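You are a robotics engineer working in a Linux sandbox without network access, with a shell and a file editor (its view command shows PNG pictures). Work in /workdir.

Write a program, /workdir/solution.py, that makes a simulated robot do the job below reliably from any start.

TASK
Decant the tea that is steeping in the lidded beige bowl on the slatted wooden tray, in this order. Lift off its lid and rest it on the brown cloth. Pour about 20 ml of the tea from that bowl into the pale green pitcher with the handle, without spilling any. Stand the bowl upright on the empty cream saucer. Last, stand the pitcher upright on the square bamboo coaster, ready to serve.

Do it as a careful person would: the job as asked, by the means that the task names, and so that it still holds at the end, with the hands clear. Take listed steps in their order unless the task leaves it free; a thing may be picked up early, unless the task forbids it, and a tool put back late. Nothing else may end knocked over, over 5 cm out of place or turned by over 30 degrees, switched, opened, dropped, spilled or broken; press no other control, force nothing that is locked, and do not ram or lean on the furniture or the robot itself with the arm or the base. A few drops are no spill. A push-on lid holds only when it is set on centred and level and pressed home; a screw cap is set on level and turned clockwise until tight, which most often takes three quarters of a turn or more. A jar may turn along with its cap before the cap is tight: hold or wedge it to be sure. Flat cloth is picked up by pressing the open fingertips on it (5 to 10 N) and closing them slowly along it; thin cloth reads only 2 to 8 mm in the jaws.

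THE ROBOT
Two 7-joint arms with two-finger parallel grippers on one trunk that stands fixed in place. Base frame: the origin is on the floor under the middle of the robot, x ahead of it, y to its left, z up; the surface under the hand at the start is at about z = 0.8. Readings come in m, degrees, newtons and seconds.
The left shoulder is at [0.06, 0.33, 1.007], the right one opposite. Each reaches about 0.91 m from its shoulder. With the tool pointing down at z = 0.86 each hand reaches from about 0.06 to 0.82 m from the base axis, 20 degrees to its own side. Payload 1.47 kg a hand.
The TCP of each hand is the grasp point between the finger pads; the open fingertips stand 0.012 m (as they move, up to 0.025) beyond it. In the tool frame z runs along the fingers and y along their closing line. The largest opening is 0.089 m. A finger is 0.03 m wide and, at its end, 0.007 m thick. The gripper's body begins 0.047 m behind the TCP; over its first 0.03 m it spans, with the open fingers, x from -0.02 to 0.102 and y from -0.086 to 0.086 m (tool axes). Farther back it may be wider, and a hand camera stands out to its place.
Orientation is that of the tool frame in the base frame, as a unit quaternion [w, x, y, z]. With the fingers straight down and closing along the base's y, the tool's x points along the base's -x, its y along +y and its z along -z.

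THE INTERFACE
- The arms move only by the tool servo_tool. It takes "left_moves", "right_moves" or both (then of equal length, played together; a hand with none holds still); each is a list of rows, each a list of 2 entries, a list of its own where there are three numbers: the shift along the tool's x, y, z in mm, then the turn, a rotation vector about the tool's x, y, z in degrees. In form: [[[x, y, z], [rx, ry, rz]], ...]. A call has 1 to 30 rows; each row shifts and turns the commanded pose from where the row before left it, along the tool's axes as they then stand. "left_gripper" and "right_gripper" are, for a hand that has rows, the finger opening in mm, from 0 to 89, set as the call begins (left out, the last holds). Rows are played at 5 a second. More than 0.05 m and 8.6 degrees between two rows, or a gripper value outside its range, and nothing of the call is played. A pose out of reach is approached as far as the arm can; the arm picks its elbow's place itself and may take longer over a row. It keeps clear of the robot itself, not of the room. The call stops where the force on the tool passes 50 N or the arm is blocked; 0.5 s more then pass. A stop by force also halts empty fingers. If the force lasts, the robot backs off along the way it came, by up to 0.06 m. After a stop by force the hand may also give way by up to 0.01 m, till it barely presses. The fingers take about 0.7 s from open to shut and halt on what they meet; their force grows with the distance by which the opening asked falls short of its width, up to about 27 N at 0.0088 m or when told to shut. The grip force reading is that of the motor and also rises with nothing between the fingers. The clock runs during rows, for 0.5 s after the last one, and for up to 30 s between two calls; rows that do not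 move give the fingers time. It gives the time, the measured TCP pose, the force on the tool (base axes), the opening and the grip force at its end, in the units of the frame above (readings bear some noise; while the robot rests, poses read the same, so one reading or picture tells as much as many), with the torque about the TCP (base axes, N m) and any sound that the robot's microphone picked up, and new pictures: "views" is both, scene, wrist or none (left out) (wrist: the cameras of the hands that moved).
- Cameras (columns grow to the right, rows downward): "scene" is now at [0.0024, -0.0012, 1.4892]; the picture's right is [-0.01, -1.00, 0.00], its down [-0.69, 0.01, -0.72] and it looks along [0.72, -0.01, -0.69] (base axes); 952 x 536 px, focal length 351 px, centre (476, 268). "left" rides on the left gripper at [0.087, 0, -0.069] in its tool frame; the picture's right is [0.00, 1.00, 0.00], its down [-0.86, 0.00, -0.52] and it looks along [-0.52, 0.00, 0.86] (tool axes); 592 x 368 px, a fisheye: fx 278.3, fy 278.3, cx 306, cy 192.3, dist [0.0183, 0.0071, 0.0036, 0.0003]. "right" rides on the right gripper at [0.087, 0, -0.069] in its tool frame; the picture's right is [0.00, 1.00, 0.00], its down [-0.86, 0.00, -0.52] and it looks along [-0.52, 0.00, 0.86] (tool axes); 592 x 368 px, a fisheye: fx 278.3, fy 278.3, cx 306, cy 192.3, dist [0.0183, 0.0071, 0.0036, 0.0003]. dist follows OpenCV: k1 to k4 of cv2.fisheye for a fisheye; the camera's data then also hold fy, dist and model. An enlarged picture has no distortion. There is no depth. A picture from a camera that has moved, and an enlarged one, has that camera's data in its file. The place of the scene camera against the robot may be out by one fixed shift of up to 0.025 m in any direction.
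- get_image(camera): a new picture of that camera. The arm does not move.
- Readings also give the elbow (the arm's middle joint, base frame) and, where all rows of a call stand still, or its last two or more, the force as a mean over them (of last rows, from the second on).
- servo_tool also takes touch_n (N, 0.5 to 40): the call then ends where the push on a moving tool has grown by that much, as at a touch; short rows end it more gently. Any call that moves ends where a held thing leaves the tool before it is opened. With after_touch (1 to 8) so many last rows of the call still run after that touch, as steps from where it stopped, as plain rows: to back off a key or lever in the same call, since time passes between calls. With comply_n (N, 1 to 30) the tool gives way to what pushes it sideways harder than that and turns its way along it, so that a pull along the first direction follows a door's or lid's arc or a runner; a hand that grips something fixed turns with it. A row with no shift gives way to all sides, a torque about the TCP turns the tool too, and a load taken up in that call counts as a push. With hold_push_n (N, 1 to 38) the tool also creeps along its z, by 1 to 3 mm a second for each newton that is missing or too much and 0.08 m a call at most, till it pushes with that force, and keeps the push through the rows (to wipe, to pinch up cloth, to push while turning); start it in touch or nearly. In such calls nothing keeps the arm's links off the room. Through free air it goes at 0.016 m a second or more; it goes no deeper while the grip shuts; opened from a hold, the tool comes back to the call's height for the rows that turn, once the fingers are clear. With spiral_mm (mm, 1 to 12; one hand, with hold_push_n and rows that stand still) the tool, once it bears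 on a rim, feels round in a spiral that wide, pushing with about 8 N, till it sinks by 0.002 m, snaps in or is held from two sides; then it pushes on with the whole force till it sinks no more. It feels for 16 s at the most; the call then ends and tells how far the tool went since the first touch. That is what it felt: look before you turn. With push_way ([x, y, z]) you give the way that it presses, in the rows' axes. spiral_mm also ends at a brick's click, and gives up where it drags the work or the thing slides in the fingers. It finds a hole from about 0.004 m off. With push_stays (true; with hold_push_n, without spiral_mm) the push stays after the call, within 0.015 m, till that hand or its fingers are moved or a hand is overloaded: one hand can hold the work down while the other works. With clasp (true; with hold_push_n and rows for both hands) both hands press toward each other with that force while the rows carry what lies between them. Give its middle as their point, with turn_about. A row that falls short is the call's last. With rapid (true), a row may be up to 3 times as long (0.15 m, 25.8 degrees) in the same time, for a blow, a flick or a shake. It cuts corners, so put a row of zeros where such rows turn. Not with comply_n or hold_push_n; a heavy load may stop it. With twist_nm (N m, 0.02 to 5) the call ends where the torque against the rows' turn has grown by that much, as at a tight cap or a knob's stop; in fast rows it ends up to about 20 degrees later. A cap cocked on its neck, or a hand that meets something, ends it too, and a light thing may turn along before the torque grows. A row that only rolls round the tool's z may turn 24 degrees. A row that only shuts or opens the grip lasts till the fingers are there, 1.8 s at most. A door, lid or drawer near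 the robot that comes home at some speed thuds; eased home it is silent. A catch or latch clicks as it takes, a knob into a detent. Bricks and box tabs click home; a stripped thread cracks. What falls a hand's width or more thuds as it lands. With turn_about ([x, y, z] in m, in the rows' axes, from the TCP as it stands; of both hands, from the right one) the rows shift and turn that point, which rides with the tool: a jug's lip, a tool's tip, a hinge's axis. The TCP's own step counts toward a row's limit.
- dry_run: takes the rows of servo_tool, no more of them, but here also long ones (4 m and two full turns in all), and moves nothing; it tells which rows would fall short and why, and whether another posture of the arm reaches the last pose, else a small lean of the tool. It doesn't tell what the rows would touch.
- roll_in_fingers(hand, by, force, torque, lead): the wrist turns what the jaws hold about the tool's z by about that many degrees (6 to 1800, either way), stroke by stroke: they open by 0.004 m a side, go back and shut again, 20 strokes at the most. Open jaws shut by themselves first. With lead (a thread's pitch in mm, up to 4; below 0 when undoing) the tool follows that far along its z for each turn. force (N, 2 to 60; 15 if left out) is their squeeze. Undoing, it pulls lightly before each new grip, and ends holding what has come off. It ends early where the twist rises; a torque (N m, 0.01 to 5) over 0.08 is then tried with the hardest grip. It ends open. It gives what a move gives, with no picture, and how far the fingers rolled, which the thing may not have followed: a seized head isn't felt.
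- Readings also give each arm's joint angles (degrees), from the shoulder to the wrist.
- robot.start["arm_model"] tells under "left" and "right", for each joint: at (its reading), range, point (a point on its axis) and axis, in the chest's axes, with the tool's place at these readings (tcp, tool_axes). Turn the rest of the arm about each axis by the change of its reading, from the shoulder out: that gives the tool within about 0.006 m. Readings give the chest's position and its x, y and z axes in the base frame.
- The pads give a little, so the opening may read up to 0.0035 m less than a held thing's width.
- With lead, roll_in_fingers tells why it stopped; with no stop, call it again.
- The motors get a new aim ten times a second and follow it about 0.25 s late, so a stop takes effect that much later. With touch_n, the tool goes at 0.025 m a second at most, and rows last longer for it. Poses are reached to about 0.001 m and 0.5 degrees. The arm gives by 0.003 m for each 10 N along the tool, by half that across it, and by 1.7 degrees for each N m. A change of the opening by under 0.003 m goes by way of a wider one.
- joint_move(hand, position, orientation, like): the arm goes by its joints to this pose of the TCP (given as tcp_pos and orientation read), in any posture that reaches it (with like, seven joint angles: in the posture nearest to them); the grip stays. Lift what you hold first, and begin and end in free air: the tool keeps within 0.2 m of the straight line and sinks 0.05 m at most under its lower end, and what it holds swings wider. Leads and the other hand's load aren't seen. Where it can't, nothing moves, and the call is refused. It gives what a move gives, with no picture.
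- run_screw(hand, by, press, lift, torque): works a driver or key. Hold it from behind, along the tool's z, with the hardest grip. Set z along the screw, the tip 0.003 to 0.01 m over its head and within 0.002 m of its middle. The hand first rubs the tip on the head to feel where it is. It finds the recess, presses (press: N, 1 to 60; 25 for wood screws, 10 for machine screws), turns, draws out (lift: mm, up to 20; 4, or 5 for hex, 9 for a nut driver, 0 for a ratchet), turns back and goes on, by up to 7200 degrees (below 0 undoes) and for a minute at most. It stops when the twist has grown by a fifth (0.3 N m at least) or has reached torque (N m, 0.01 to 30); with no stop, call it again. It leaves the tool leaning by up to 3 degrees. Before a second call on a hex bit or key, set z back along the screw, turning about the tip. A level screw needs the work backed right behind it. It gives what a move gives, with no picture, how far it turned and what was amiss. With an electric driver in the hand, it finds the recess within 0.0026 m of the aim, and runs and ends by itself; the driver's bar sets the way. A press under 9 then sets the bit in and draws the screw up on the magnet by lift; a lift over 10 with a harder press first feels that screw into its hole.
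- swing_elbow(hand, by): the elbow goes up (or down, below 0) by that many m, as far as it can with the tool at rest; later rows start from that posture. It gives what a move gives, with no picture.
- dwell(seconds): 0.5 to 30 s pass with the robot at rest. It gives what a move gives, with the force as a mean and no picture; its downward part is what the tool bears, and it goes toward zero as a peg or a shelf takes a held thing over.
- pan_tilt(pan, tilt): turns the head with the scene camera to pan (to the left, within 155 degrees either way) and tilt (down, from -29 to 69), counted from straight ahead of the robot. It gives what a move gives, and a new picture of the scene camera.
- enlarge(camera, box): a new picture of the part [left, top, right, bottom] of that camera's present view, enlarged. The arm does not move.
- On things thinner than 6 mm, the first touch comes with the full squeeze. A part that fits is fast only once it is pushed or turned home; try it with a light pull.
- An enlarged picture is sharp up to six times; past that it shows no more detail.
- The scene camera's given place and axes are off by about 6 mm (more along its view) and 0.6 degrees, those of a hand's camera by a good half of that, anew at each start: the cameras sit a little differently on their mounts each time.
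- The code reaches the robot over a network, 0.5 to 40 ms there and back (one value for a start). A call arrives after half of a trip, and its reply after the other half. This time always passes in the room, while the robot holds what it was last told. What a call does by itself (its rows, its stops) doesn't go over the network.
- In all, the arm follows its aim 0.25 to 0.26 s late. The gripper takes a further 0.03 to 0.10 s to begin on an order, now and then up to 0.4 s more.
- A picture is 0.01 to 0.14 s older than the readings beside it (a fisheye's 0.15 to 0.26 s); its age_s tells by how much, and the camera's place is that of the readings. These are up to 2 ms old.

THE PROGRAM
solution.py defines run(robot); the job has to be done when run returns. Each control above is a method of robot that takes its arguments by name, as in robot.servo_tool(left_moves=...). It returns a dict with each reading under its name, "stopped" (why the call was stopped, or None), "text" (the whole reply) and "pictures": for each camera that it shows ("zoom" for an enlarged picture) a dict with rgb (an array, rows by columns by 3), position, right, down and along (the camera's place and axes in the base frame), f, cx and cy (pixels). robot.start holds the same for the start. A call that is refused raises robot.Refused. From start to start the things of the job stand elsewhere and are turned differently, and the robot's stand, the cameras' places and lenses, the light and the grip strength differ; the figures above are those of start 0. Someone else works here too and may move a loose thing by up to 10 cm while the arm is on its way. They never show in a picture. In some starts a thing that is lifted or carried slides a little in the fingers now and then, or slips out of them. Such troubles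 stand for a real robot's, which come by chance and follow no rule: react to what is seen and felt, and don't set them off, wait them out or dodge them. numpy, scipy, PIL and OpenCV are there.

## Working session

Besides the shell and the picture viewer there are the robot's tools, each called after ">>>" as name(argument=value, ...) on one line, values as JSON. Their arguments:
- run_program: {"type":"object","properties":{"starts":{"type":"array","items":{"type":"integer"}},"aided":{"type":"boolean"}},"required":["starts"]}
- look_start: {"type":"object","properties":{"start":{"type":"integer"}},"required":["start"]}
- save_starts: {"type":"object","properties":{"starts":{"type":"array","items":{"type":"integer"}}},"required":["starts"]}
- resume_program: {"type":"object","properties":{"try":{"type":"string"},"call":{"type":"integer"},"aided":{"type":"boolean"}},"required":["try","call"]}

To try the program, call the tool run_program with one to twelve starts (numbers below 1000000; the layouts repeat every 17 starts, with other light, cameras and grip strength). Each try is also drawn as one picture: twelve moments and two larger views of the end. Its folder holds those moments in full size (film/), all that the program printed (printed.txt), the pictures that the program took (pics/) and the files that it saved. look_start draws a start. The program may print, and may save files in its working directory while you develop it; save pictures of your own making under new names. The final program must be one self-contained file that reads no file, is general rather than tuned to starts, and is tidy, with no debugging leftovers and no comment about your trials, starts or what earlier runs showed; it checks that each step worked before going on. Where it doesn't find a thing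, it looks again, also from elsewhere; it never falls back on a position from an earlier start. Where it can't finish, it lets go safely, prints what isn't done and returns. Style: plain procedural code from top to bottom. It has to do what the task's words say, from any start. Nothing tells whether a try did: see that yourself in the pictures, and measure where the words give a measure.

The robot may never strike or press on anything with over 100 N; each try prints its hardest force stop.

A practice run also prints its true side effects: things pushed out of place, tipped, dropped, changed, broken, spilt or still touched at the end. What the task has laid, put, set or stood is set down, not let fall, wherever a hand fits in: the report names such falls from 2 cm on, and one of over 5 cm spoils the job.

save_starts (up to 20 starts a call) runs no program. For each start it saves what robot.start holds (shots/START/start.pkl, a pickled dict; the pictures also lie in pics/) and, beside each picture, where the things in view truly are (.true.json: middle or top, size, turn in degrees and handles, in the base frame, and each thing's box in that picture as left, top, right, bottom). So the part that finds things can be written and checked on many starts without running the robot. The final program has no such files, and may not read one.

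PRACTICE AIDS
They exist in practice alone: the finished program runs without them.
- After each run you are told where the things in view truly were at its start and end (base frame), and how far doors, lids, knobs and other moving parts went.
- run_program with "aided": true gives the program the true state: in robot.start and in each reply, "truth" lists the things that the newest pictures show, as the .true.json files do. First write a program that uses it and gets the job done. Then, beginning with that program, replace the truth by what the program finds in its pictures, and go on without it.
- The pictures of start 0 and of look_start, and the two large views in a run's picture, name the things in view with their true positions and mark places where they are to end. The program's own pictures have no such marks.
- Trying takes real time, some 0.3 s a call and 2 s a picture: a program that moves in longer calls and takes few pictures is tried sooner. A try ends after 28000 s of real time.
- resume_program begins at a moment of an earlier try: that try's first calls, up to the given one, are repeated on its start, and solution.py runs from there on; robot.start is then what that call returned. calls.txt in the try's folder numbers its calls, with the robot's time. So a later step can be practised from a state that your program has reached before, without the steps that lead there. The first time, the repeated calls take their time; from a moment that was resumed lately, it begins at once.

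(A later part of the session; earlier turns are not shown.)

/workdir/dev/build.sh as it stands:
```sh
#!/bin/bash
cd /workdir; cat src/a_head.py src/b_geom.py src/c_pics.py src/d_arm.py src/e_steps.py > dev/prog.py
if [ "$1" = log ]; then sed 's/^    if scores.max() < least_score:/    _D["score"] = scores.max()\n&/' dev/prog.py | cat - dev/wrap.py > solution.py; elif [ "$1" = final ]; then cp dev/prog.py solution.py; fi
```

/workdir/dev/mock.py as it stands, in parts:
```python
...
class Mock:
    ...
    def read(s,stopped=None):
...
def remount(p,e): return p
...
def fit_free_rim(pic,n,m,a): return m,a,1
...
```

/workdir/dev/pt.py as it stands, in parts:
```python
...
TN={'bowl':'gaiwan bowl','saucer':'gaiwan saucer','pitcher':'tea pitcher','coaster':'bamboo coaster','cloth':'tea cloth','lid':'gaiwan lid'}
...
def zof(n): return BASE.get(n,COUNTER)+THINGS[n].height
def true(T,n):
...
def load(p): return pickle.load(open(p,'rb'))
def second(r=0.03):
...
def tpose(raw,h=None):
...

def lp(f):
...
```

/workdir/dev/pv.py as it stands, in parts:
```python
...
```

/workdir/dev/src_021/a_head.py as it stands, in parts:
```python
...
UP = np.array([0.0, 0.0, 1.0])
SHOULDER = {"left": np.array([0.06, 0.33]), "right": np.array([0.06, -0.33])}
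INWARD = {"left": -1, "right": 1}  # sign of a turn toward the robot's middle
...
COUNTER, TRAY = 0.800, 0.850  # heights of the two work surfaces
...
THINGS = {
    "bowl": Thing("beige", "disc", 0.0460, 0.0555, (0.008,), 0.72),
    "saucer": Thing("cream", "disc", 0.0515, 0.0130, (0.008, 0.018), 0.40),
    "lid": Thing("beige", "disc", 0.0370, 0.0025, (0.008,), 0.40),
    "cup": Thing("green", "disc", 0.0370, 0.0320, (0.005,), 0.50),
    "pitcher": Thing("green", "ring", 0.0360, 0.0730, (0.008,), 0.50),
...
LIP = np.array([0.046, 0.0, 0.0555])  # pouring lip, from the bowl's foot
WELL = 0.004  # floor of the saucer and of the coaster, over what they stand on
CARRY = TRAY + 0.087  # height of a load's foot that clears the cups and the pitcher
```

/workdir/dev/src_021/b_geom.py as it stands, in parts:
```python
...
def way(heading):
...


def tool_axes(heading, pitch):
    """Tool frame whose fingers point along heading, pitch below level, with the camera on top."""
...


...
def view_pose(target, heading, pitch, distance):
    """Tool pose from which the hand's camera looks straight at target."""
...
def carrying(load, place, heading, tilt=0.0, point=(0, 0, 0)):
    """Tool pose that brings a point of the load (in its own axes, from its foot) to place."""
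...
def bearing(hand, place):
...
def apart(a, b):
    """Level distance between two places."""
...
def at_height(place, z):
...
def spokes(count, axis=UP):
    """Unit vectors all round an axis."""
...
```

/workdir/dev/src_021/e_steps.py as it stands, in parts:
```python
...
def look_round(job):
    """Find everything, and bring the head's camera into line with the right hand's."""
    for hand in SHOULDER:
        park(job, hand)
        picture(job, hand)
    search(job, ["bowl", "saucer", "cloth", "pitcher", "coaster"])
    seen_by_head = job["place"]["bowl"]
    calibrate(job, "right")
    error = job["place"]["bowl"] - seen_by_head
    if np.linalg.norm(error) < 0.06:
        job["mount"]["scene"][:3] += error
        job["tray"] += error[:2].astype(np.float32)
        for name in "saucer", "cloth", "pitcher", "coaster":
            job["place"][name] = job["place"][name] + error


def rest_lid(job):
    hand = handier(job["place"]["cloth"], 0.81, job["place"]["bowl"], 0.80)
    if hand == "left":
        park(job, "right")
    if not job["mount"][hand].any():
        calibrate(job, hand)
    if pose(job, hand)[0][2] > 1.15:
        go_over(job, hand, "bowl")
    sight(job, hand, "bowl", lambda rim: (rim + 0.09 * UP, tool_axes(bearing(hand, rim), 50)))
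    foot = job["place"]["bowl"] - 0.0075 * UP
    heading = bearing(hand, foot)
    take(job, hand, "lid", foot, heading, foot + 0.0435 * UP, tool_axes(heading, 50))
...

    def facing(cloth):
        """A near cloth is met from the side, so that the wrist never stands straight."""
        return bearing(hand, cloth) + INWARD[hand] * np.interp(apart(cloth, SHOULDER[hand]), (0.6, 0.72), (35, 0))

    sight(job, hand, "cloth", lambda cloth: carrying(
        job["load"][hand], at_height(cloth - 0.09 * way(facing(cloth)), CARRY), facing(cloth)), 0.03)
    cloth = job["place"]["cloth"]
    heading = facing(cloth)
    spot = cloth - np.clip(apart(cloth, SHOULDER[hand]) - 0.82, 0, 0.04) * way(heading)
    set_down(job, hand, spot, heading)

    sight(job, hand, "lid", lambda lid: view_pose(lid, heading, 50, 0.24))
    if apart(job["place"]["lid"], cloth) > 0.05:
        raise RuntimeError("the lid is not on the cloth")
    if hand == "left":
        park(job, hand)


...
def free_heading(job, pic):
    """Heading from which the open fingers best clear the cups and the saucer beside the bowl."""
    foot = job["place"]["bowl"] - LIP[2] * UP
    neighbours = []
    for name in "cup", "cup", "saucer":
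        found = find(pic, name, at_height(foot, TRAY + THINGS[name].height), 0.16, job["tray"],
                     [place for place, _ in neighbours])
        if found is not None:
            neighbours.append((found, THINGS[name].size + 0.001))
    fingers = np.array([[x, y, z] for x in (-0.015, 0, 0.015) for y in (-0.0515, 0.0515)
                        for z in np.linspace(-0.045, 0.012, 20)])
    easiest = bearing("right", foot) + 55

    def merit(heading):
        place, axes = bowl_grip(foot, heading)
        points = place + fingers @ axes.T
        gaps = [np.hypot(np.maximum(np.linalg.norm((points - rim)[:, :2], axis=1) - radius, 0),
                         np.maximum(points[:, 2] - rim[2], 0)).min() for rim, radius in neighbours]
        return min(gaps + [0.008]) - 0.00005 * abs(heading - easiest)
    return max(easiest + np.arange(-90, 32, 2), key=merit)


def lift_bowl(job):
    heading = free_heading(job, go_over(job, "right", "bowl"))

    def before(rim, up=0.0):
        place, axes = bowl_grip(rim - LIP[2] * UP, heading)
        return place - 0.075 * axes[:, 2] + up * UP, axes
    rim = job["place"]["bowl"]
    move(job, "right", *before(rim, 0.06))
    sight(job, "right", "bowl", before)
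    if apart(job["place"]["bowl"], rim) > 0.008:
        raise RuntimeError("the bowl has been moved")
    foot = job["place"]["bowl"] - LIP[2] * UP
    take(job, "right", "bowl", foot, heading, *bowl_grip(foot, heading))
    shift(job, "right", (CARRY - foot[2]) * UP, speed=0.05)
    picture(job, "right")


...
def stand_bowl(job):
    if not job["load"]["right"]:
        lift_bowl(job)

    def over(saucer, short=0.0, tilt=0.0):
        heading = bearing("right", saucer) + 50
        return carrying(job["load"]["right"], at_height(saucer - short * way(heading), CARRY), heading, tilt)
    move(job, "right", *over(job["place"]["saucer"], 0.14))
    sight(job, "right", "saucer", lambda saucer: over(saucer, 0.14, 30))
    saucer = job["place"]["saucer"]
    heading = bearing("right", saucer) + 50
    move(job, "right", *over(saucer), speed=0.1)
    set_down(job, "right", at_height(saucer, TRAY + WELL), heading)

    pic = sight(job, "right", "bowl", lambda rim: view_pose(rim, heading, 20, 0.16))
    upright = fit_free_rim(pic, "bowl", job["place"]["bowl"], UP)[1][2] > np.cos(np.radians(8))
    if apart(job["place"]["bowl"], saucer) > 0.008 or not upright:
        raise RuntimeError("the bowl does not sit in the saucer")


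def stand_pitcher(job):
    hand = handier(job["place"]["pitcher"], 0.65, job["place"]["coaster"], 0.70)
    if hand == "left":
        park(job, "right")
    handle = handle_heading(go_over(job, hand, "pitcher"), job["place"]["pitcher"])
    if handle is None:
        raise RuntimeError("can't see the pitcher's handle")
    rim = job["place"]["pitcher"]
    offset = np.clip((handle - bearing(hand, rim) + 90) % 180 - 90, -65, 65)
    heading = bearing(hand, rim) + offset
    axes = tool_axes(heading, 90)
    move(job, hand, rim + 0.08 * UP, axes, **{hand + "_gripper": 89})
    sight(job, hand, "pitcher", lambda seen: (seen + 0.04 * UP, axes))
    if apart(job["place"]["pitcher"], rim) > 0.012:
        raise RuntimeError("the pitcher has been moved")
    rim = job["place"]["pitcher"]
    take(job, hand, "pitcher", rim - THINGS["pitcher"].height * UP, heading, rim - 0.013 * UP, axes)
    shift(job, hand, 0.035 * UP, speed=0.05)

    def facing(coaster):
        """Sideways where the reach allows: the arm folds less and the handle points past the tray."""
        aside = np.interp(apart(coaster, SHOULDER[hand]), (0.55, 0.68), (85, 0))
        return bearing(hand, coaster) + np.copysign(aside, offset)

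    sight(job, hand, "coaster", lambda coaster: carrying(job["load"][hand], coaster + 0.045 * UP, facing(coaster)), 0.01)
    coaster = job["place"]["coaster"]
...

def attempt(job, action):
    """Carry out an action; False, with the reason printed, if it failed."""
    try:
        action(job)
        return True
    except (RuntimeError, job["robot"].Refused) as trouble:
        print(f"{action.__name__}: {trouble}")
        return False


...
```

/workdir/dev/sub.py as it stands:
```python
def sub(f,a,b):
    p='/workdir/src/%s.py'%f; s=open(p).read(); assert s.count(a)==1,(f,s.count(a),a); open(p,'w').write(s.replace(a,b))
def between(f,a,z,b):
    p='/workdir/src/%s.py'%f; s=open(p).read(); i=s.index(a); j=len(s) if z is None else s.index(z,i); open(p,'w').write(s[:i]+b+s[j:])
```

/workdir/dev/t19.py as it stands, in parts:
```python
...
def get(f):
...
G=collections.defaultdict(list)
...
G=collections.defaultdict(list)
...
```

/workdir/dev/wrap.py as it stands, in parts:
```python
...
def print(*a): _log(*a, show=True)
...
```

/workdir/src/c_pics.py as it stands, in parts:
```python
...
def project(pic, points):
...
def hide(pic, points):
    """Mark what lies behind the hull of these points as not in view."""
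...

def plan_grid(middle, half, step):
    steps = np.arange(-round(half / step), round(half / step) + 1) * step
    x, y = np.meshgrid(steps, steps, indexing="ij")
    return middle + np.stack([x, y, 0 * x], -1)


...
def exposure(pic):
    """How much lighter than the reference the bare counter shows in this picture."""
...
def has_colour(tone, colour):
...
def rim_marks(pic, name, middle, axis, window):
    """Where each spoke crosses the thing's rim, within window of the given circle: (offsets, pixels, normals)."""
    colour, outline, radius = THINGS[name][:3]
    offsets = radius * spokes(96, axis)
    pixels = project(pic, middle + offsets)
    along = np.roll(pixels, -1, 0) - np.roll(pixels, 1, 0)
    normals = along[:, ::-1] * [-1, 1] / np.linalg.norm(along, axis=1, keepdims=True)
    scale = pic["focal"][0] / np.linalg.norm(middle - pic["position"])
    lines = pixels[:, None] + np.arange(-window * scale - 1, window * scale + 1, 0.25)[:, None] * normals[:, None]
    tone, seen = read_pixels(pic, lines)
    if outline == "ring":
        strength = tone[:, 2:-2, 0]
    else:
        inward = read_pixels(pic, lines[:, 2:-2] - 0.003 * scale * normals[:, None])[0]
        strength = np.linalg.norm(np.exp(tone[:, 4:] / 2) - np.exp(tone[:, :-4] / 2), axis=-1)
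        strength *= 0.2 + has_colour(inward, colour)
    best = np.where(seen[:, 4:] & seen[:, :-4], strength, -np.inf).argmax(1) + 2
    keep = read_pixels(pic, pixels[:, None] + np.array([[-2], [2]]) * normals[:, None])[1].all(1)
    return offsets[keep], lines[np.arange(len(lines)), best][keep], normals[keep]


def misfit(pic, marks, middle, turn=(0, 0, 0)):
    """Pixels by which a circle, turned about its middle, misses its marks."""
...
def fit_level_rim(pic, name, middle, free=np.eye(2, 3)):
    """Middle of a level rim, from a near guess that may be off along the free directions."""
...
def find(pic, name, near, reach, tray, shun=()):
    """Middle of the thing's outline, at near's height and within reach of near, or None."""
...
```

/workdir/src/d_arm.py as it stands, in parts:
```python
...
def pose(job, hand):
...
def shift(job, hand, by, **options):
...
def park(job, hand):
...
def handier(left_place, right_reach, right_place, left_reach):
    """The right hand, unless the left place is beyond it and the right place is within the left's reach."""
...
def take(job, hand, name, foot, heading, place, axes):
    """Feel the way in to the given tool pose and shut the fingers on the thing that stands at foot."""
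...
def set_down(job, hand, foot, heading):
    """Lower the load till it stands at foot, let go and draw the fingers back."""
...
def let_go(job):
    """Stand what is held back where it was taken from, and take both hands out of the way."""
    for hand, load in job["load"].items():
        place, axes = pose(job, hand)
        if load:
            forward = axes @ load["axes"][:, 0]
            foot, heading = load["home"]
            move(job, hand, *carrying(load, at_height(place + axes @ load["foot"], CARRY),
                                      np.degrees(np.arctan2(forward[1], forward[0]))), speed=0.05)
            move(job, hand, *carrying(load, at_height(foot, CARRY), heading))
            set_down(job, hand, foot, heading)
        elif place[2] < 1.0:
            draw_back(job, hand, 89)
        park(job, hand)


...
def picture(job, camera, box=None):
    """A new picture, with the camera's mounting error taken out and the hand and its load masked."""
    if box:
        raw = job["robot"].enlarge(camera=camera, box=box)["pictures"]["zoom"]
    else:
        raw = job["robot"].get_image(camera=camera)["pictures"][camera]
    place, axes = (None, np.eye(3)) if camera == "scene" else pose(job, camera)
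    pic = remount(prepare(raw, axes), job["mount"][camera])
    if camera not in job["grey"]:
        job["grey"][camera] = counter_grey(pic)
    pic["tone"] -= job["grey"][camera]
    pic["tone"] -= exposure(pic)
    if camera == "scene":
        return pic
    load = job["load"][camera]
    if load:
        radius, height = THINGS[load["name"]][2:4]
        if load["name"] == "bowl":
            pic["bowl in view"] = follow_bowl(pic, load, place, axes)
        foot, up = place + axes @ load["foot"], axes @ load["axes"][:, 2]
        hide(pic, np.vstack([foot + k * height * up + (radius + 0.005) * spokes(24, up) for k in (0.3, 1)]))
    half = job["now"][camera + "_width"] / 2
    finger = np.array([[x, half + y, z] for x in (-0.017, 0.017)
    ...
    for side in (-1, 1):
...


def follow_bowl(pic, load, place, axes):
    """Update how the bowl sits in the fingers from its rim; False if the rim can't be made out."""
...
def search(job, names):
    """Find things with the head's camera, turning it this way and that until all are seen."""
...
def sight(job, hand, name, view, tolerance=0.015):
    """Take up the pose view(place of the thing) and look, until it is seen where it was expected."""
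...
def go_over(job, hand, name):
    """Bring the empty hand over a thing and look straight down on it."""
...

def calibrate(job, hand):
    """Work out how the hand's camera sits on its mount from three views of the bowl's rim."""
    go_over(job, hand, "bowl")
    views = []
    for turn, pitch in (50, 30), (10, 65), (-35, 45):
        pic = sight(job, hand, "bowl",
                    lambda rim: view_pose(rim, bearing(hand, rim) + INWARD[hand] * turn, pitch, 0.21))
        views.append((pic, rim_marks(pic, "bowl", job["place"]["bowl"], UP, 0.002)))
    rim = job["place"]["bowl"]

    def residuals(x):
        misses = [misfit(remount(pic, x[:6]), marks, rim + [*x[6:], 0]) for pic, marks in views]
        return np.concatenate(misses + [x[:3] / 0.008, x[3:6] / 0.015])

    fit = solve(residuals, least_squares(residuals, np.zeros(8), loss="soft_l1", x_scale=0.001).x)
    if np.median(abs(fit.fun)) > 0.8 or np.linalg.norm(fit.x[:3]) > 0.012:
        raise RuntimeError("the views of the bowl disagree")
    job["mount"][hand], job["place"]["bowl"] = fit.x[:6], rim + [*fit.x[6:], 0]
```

```bash
cd /workdir && cat > /tmp/e.py <<'E'
exec(open('/workdir/dev/sub.py').read())
sub('c_pics','''        strength = np.linalg.norm(np.exp(tone[:, 4:] / 2) - np.exp(tone[:, :-4] / 2), axis=-1)
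        strength *= 0.2 + has_colour(inward, colour)
''','''        light = np.exp(2.2 * tone)  # undoing the gamma keeps a blurred edge in its place
        strength = np.linalg.norm(light[:, 4:] - light[:, :-4], axis=-1) * (0.2 + has_colour(inward, colour))
''')
E
python3 /tmp/e.py
cat > dev/t20.py <<'E'
exec(open('/workdir/dev/t19.py').read().split("V={'old'")[0])
P=[]
for n,wh,f in F:
    if n!='saucer': continue
    pic,z=get(f); t=true(z['truth'],n); T=z['truth'][TN[n]]
    ld=z['job']['load'][z['cam']]
    if ld:
        p,R=tpose(z); r,h=THINGS[ld['name']][2:4]; ft=p+R@ld['foot']; up=R@ld['axes'][:,2]
        hide(pic,np.vstack([ft+k*h*up+(r+.005)*spokes(24,up) for k in (.3,1)]))
    P.append((wh,pic,t))
print(T)
for r in (.0515,.0505,.0495):
  for h in (.013,.011,.009):
    THINGS['saucer']=THINGS['saucer']._replace(size=r); G=collections.defaultdict(list)
    for wh,pic,t in P:
        t[2]=TRAY+h; m=fit_level_rim(pic,'saucer',t); G[wh].append([*(m-t)[:2]*1000,np.median(abs(misfit(pic,rim_marks(pic,'saucer',m,UP,.002),m)))])
    print(r,h,[(k,np.mean(v,0)) for k,v in G.items()])
E
python3 dev/t20.py; python3 dev/pv.py 3 592 runs/021_start45/2[2-6]_*.pkl runs/021_start45/10_*.pkl
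```

```text
{'name': 'gaiwan saucer', 'centre': [0.756, -0.153, 0.857], 'size': [0.103, 0.103, 0.014], 'yaw': -90.0, 'tilt': 0, 'foot_top_z': [0.85, 0.864]}
0.0515 0.013 [('pour_tea', array([-2.26,  0.14,  0.61])), ('stand_bowl', array([-1.95, -1.56,  0.42]))]
0.0515 0.011 [('pour_tea', array([-1.3 ,  0.52,  0.31])), ('stand_bowl', array([-1.39, -0.01,  0.26]))]
0.0515 0.009 [('pour_tea', array([-0.48,  0.78,  0.19])), ('stand_bowl', array([-0.75,  1.38,  0.2 ]))]
0.0505 0.013 [('pour_tea', array([-1.44,  0.51,  0.26])), ('stand_bowl', array([-1.72, -0.46,  0.21]))]
0.0505 0.011 [('pour_tea', array([-0.48,  0.65,  0.51])), ('stand_bowl', array([-0.81,  0.83,  0.37]))]
0.0505 0.009 [('pour_tea', array([0.61, 0.87, 0.78])), ('stand_bowl', array([0.03, 2.21, 0.58]))]
0.0495 0.013 [('pour_tea', array([-0.15,  0.77,  1.05])), ('stand_bowl', array([-0.78,  0.32,  0.55]))]
0.0495 0.011 [('pour_tea', array([0.81, 1.17, 1.2 ])), ('stand_bowl', array([-0.72,  2.  ,  0.94]))]
0.0495 0.009 [('pour_tea', array([1.75, 1.38, 1.39])), ('stand_bowl', array([-0.06,  3.42,  1.22]))]
```

View /workdir/dev/m.png

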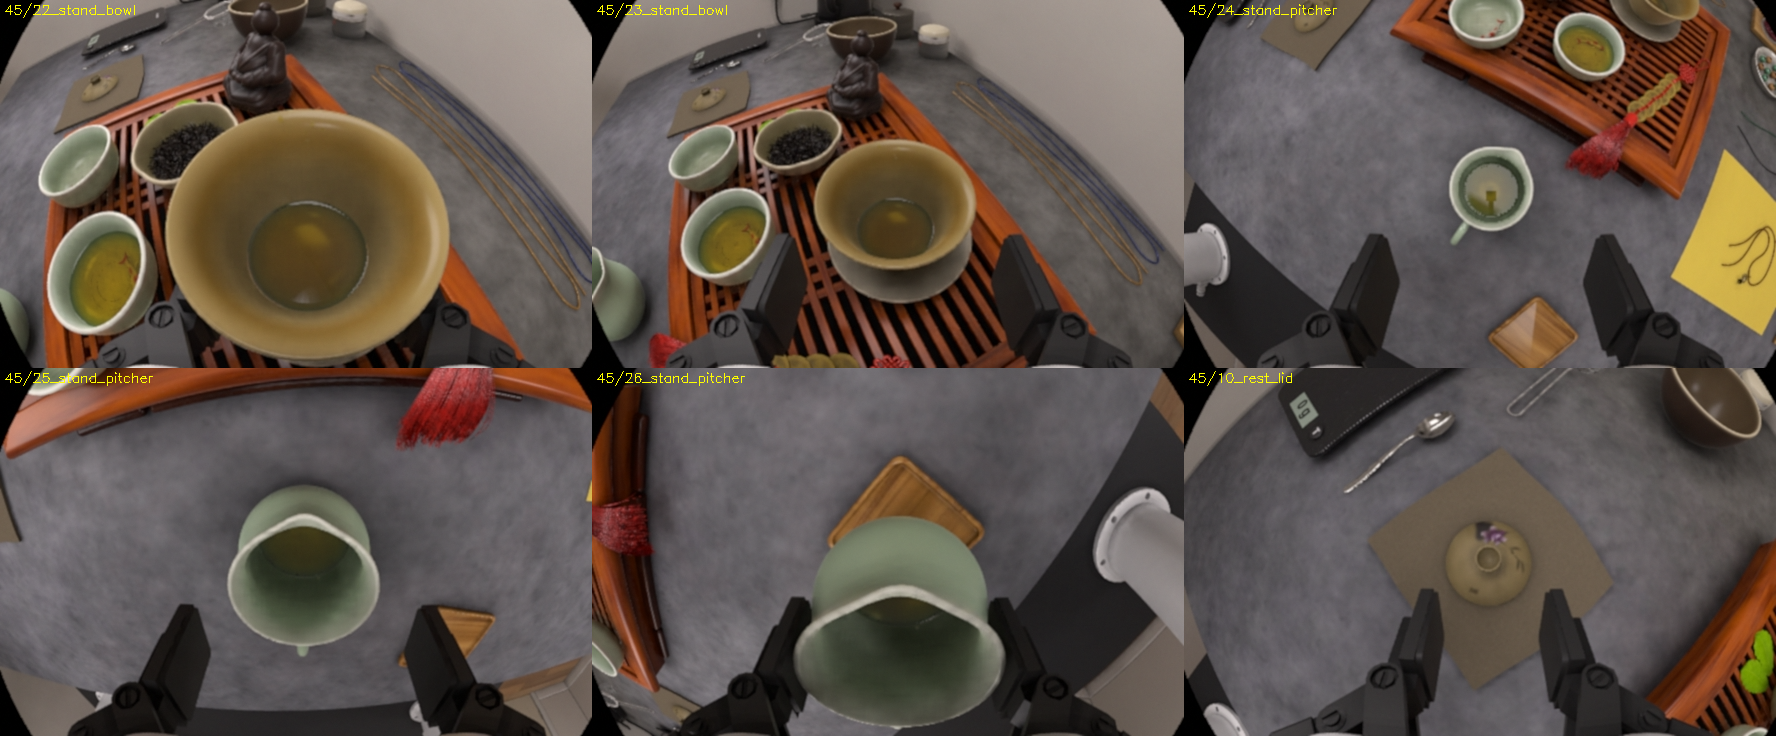

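```bash
cd /workdir && sed -i 's/Thing("cream", "disc", 0.0515, 0.0130/Thing("cream", "disc", 0.0510, 0.0110/' src/a_head.py && cat > dev/t21.py <<'E'
exec(open('/workdir/dev/pt.py').read())
import re,collections
np.set_printoptions(precision=2)
G=collections.defaultdict(list)
for run in sorted(glob.glob('/workdir/runs/02[01]*')):
    if run[-2:] in('46','52','43'): continue
    L=open(run+'/log.txt').read().split('\n'); last={}
    for i,l in enumerate(L[:-1]):
        m=re.search(r'picture (\d+) (\S+) (\w+)',l)
        if m: f=glob.glob('%s/%02d_*.pkl'%(run,int(m.group(1))))[0]; wh=m.group(2); cam=m.group(3)
        m=re.search(r'find (\w+) \[',l)
        if m and cam!='scene': last[m.group(1),wh]=f
    def test(key,n,z0=None,over=None):
        if key not in last: return
        pic,z=lp(last[key]); pic['tone']-=exposure(pic)
        t=true(z['truth'],n if z0 is None else 'bowl'); t[2]=z0 or zof(n)
        if over:
            r,h=THINGS[over][2:4]; top=true(z['truth'],over); top[2]=z['job']['place'][over][2]
            hide(pic,np.vstack([top-k*h*UP+(r+.005)*spokes(24) for k in (.7,0)]))
        p=find(pic,n,t+[.003,.003,0],.13,z['job']['tray']); G[key,n].append((DBG['s'],second(.02),*((DBG['best'] if p is None else p)-t)[:2]*1000))
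    test(('bowl','rest_lid/sight/picture'),'lid',.9005)
    test(('bowl','look_round/calibrate/calibrate/go_over/sight/picture'),'lid',.9005)
    test(('bowl','pour_tea/lift_bowl/go_over/sight/picture'),'lid',.9005)
    test(('lid','rest_lid/sight/picture'),'cloth',over='lid')
    test(('bowl','stand_bowl/sight/picture'),'saucer',over='bowl')
    test(('pitcher','stand_pitcher/sight/picture'),'coaster',over='pitcher')
for k,v in G.items(): v=np.array(v); print(k,'\n  score',np.sort(v[:,0]),'\n  second',v[:,1].max().round(2),'err',np.hypot(v[:,2],v[:,3])[v[:,0].argsort()].round(1))
E
python3 dev/t21.py
```

```text
(('bowl', 'rest_lid/sight/picture'), 'lid') 
  score [0.91 0.92 0.92 0.92 0.92 0.92 0.93 0.93 0.93 0.94 0.94 0.94 0.94 0.95] 
  second 0.92 err [ 11.2  10.9  12.6  10.1 136.   11.2   8.5  10.5  11.2  11.9  10.6  10.7   9.6  10.5]
(('bowl', 'look_round/calibrate/calibrate/go_over/sight/picture'), 'lid') 
  score [0.87 0.88 0.88 0.89 0.89 0.91 0.91 0.91 0.92 0.92 0.92 0.93 0.93 0.93] 
  second 0.9 err [11.8  8.8  6.2 12.4 13.   7.3  9.5 13.5  7.9 11.2  8.2  8.2 13.6  7.7]
(('bowl', 'pour_tea/lift_bowl/go_over/sight/picture'), 'lid') 
  score [0.76 0.78 0.81 0.81 0.81 0.81 0.82 0.82 0.83 0.84 0.85 0.86 0.87 0.87] 
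  second 0.79 err [136.5 136.1 135.8  10.3 136.4 137.3 138.4 136.6   7.2 135.6 136.8 136.3 136.2 136.2]
(('lid', 'rest_lid/sight/picture'), 'cloth') 
  score [0.88 0.89 0.89 0.89 0.89 0.9  0.9  0.9  0.9  0.9  0.9  0.9  0.91 0.91] 
  second 0.67 err [3.2 3.2 1.4 3.2 1.4 1.4 1.4 1.4 1.4 1.4 1.4 1.4 1.4 1.4]
(('bowl', 'stand_bowl/sight/picture'), 'saucer') 
  score [0.07 0.07 0.07 0.08 0.08 0.08 0.08 0.08 0.08 0.08 0.08 0.08 0.08 0.08] 
  second 0.08 err [92.6 97.3 90.  92.6 95.4 93.8 95.7 91.9 93.9 90.8 91.2 89.2 92.4 87.6]
(('pitcher', 'stand_pitcher/sight/picture'), 'coaster') 
  score [0.22 0.27 0.29 0.3  0.32 0.33 0.33 0.33 0.35 0.37 0.38 0.39 0.4  0.41] 
  second 0.3 err [15.8 15.8 13.9 13.3 14.2  3.2  8.6  3.2  1.4 15.8 13.  13.3 11.  12.1]
```

```bash
cd /workdir && cat > /tmp/e.py <<'E'
exec(open('/workdir/dev/sub.py').read())
between('d_arm','def calibrate(',None,'''def calibrate(job, hand):
    """Work out how the hand's camera sits on its mount from four views of the bowl's rim."""
    pic = go_over(job, hand, "bowl")
    views = [(pic, fit_level_rim(pic, "bowl", job["place"]["bowl"], np.eye(3)))]
    for turn, pitch in (50, 30), (10, 65), (-35, 45):
        pic = sight(job, hand, "bowl",
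                    lambda rim: view_pose(rim, bearing(hand, rim) + INWARD[hand] * turn, pitch, 0.21))
        views.append((pic, fit_level_rim(pic, "bowl", job["place"]["bowl"], np.eye(3))))

    def direction_and_range(pic, point):
        return np.append(project(pic, point) / 0.5, np.linalg.norm(point - pic["position"]) / 0.001)

    def residuals(x):
        """Misses of the views, and the mounting error itself, each in units of its usual size."""
        misses = [direction_and_range(remount(pic, x[:6]), job["place"]["bowl"] + [*x[6:], 0])
                  - direction_and_range(pic, seen) for pic, seen in views]
        return np.concatenate(misses + [x[:3] / 0.004, x[3:6] / 0.007])

    fit = least_squares(residuals, np.zeros(8), x_scale=0.001)
    if abs(fit.fun).max() > 6:
        raise RuntimeError("the views of the bowl disagree")
    job["mount"][hand], job["place"]["bowl"] = fit.x[:6], job["place"]["bowl"] + [*fit.x[6:], 0]


def check_stands(job, pic, name, base, tolerance):
    """Make sure that the thing just seen is on its base, and that the base doesn't show somewhere else."""
    hide_round(pic, name, job["place"][name] - THINGS[name].height * UP, UP)
    found = find(pic, base, job["place"][base], 0.13, job["tray"])
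    if found is not None:
        job["place"][base] = found
    if apart(job["place"][name], job["place"][base]) > tolerance:
        raise RuntimeError(f"the {name} is not in the middle of the {base}")
''')
sub('c_pics','''def plan_grid(''','''def hide_round(pic, name, foot, up):
    radius, height = THINGS[name].size + 0.005, THINGS[name].height
    hide(pic, np.vstack([foot + share * height * up + radius * spokes(24, up) for share in (0.3, 1)]))


def plan_grid(''')
between('d_arm','''    if load:
        radius, height = THINGS''','''    half = job''','''    if load:
        if load["name"] == "bowl":
            pic["bowl in view"] = follow_bowl(pic, load, place, axes)
        hide_round(pic, load["name"], place + axes @ load["foot"], axes @ load["axes"][:, 2])
''')
sub('e_steps','''["bowl", "saucer", "cloth", "pitcher", "coaster"])''','''["bowl", "cloth", "pitcher", "coaster"])''')
sub('e_steps','''for name in "saucer", "cloth", "pitcher", "coaster":''','''for name in "cloth", "pitcher", "coaster":''')
between('e_steps','def rest_lid(','    def facing(cloth)','''def lift_lid(job, hand):
    """Take the lid by its knob: off the bowl, or from where it has got to."""
    on_bowl = apart(job["place"].get("lid", job["place"]["bowl"]), job["place"]["bowl"]) < 0.03
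    name, over_foot = ("bowl", LID_SEAT) if on_bowl else ("lid", THINGS["lid"].height)
    if pose(job, hand)[0][2] > 1.15:
        go_over(job, hand, name)
    sight(job, hand, name, lambda rim: (rim + (0.0975 - over_foot) * UP, tool_axes(bearing(hand, rim), 50)))
    foot = job["place"][name] - over_foot * UP
    heading = bearing(hand, foot)
    take(job, hand, "lid", foot, heading, foot + 0.0435 * UP, tool_axes(heading, 50))
    shift(job, hand, (CARRY - foot[2]) * UP, speed=0.05)


def rest_lid(job):
    hand = handier(job["place"]["cloth"], 0.81, job["place"]["bowl"], 0.80)
    if hand == "left":
        park(job, "right")
    if not job["mount"][hand].any():
        calibrate(job, hand)
    lift_lid(job, hand)

''')
sub('a_head','''WELL = 0.004''','''LID_SEAT = 0.0075  # the lid's edge, under the bowl's rim
WELL = 0.004''')
between('e_steps','''    sight(job, hand, "lid", lambda lid''','''    if hand == "left":
        park(job, hand)''','''    pic = sight(job, hand, "lid", lambda lid: view_pose(lid, heading, 50, 0.24))
    check_stands(job, pic, "lid", "cloth", 0.05)
''')
sub('e_steps','''            neighbours.append((found, THINGS[name].size + 0.001))
''','''            neighbours.append((found, THINGS[name].size + 0.001))
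            job["place"][name] = found
''')
sub('e_steps','''        lift_bowl(job)

    def over(''','''        lift_bowl(job)
    if "saucer" not in job["place"]:
        search(job, ["saucer"])

    def over(''')
between('e_steps','''    upright = fit_free_rim''','''

def stand_pitcher''','''    if fit_free_rim(pic, "bowl", job["place"]["bowl"], UP)[1][2] < np.cos(np.radians(8)):
        raise RuntimeError("the bowl does not stand upright")
    check_stands(job, pic, "bowl", "saucer", 0.008)
''')
between('e_steps','''    shift(job, hand, 0.035 * UP''','''def attempt''','''    shift(job, hand, 0.06 * UP, speed=0.05)

    def facing(coaster):
        """Sideways where the reach allows, so that the handle points past the tray."""
        aside = np.interp(apart(coaster, SHOULDER[hand]), (0.55, 0.68), (85, 0))
        return bearing(hand, coaster) + np.copysign(aside, offset)

    sight(job, hand, "coaster", lambda coaster: carrying(
        job["load"][hand], coaster + 0.1 * UP - 0.055 * way(facing(coaster)), facing(coaster)))
    coaster = job["place"]["coaster"]
    set_down(job, hand, at_height(coaster, COUNTER + WELL), facing(coaster))

    axes = pose(job, hand)[1]
    pic = sight(job, hand, "pitcher", lambda seen: (seen + 0.09 * UP, axes))
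    check_stands(job, pic, "pitcher", "coaster", 0.012)
    park(job, hand)


''')
E
python3 /tmp/e.py; dev/build.sh log; python3 -c "import solution"; cat dev/mock.py | head -60; python3 - <<'E'
import json,glob
for s in range(17):
    T={t['name']:t for t in json.load(open(glob.glob('/workdir/shots/%d/pics/*scene*.true.json'%s)[0]))} if False else None
E
ls shots/0 shots/0/pics
```

```text
import sys; sys.path.insert(0,'dev')
import kin
from kin import M,CH,layout,Rot
exec(open('dev/prog.py').read())
np.set_printoptions(precision=0,suppress=True,linewidth=200)
RG=np.array(M['right']['range'])
def rod(a,t):
    K=np.array([[0,-a[2],a[1]],[a[2],0,-a[0]],[-a[1],a[0],0]]); return np.eye(3)+np.sin(t)*K+(1-np.cos(t))*K@K
MM={h:(np.array(M[h]['axis'])/np.linalg.norm(M[h]['axis'],axis=1,keepdims=True),np.array(M[h]['point']),np.array(M[h]['at']),np.array(M[h]['tcp']),np.array(M[h]['tool_axes']).T) for h in SHOULDER}
def jac(h,q):
    A,P,at,tcp,ta=MM[h]; R=np.eye(3); t=np.zeros(3); ax=[]; pt=[]
    for i in range(7):
        ax.append(R@A[i]); pt.append(R@P[i]+t); Ri=rod(A[i],np.radians(q[i]-at[i])); t=t+R@(P[i]-Ri@P[i]); R=R@Ri
    p=R@tcp+t; ax=np.array(ax); pt=np.array(pt)
    return p+CH,R@ta,np.vstack([np.cross(ax,p-pt).T,ax.T]),pt+CH
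def step(h,q,p,R,n=2,like=None):
    for _ in range(n):
        a,b,J,_=jac(h,q); e=np.r_[p-a,Rot.from_matrix(R@b.T).as_rotvec()]; Ji=J.T@np.linalg.inv(J@J.T+1e-6*np.eye(6))
        d=np.degrees(Ji@e)
        if like is not None: d=d+0.3*(np.eye(7)-Ji@J)@(like-q); d*=min(1,15/max(abs(d).max(),1e-9))
        q=q+d
    return q
class Mock:
    class Refused(Exception): pass
    def __init__(s,world,show):
        s.q={h:np.array(M[h]['at'],float) for h in SHOULDER}; s.w={h:0.089 for h in SHOULDER}; s.world=world; s.show=show; s.lo=np.full(7,999.); s.hi=-s.lo; s.jump=0; s.clock=0; s.elb=9; s.start=s.read()
    def read(s,stopped=None):
        r={'stopped':stopped,'head pan, tilt':[0,52]}
        for h in SHOULDER:
            p,R,_,pts=jac(h,s.q[h]); x,y,z,w=Rot.from_matrix(R).as_quat(); r[h+'_tcp_pos']=p; r[h+'_orientation']=[w,x,y,z]; r[h+'_width']=s.w[h]
        return r
    def servo_tool(s,**k):
        h='left' if 'left_moves' in k else 'right'; p,R,_,_=jac(h,s.q[h]); s.clock+=0.5+0.2*len(k[h+'_moves'])
        if h+'_gripper' in k: g=k[h+'_gripper']; s.w[h]={10:0.0205,71:0.074,63:0.074,62:0.075}.get(g,g/1000)
        for d,r in k[h+'_moves']:
            assert np.linalg.norm(d)<=50 and np.linalg.norm(r)<=8.6
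            dd=R@d/2000
            for _ in range(2):
                p=p+dd; R=R@Rot.from_rotvec(np.array(r)/2,degrees=True).as_matrix(); q=step(h,s.q[h],p,R); s.jump=max(s.jump,2*abs(q-s.q[h]).max()); s.q[h]=q
                s.lo=np.minimum(s.lo,q); s.hi=np.maximum(s.hi,q); s.elb=min(s.elb,jac(h,q)[3][3][2])
        if s.show: print('%-12s'%[f.name for f in __import__('traceback').extract_stack()[3:]][-4:],h[0],p*1000,s.q[h])
        return s.read('touch' if k.get('touch_n')==1.5 else None)
    def joint_move(s,hand,position,orientation,like):
        w,x,y,z=orientation; s.q[hand]=step(hand,np.array(like,float),np.array(position),Rot.from_quat([x,y,z,w]).as_matrix(),60,np.array(like,float)); s.clock+=3
        if s.show: print('JM',hand,np.array(position)*1000,s.q[hand])
        return s.read()
def picture(job,camera,box=None): return {'bowl in view':True,'job':job}
def tray_outline(pic): return np.float32([[.55,-.3],[.85,-.3],[.85,.1],[.55,.1]])
def find(pic,name,near,reach,tray,shun=()):
    W=pic['job']['robot'].world
    if name=='cup': return at_height(W['bowl']+[-0.039,0.065],near[2]) if not len(shun) else None
    if name in pic['job']['place'] and name!='saucer': return pic['job']['place'][name].copy()
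    return at_height(W[name],near[2])
def rim_marks(*a): return None
def remount(p,e): return p
def misfit(*a): return np.zeros(5)
def solve(r,x):
    class F: x=np.ones(8)*1e-9; fun=np.zeros(3)
    return F
def fit_free_rim(pic,n,m,a): return m,a,1
shots/0:
pics
start.pkl

shots/0/pics:
000_left.json
000_left.png
000_left.true.json
000_right.json
000_right.png
000_right.true.json
000_scene.json
000_scene.png
000_scene.true.json
```

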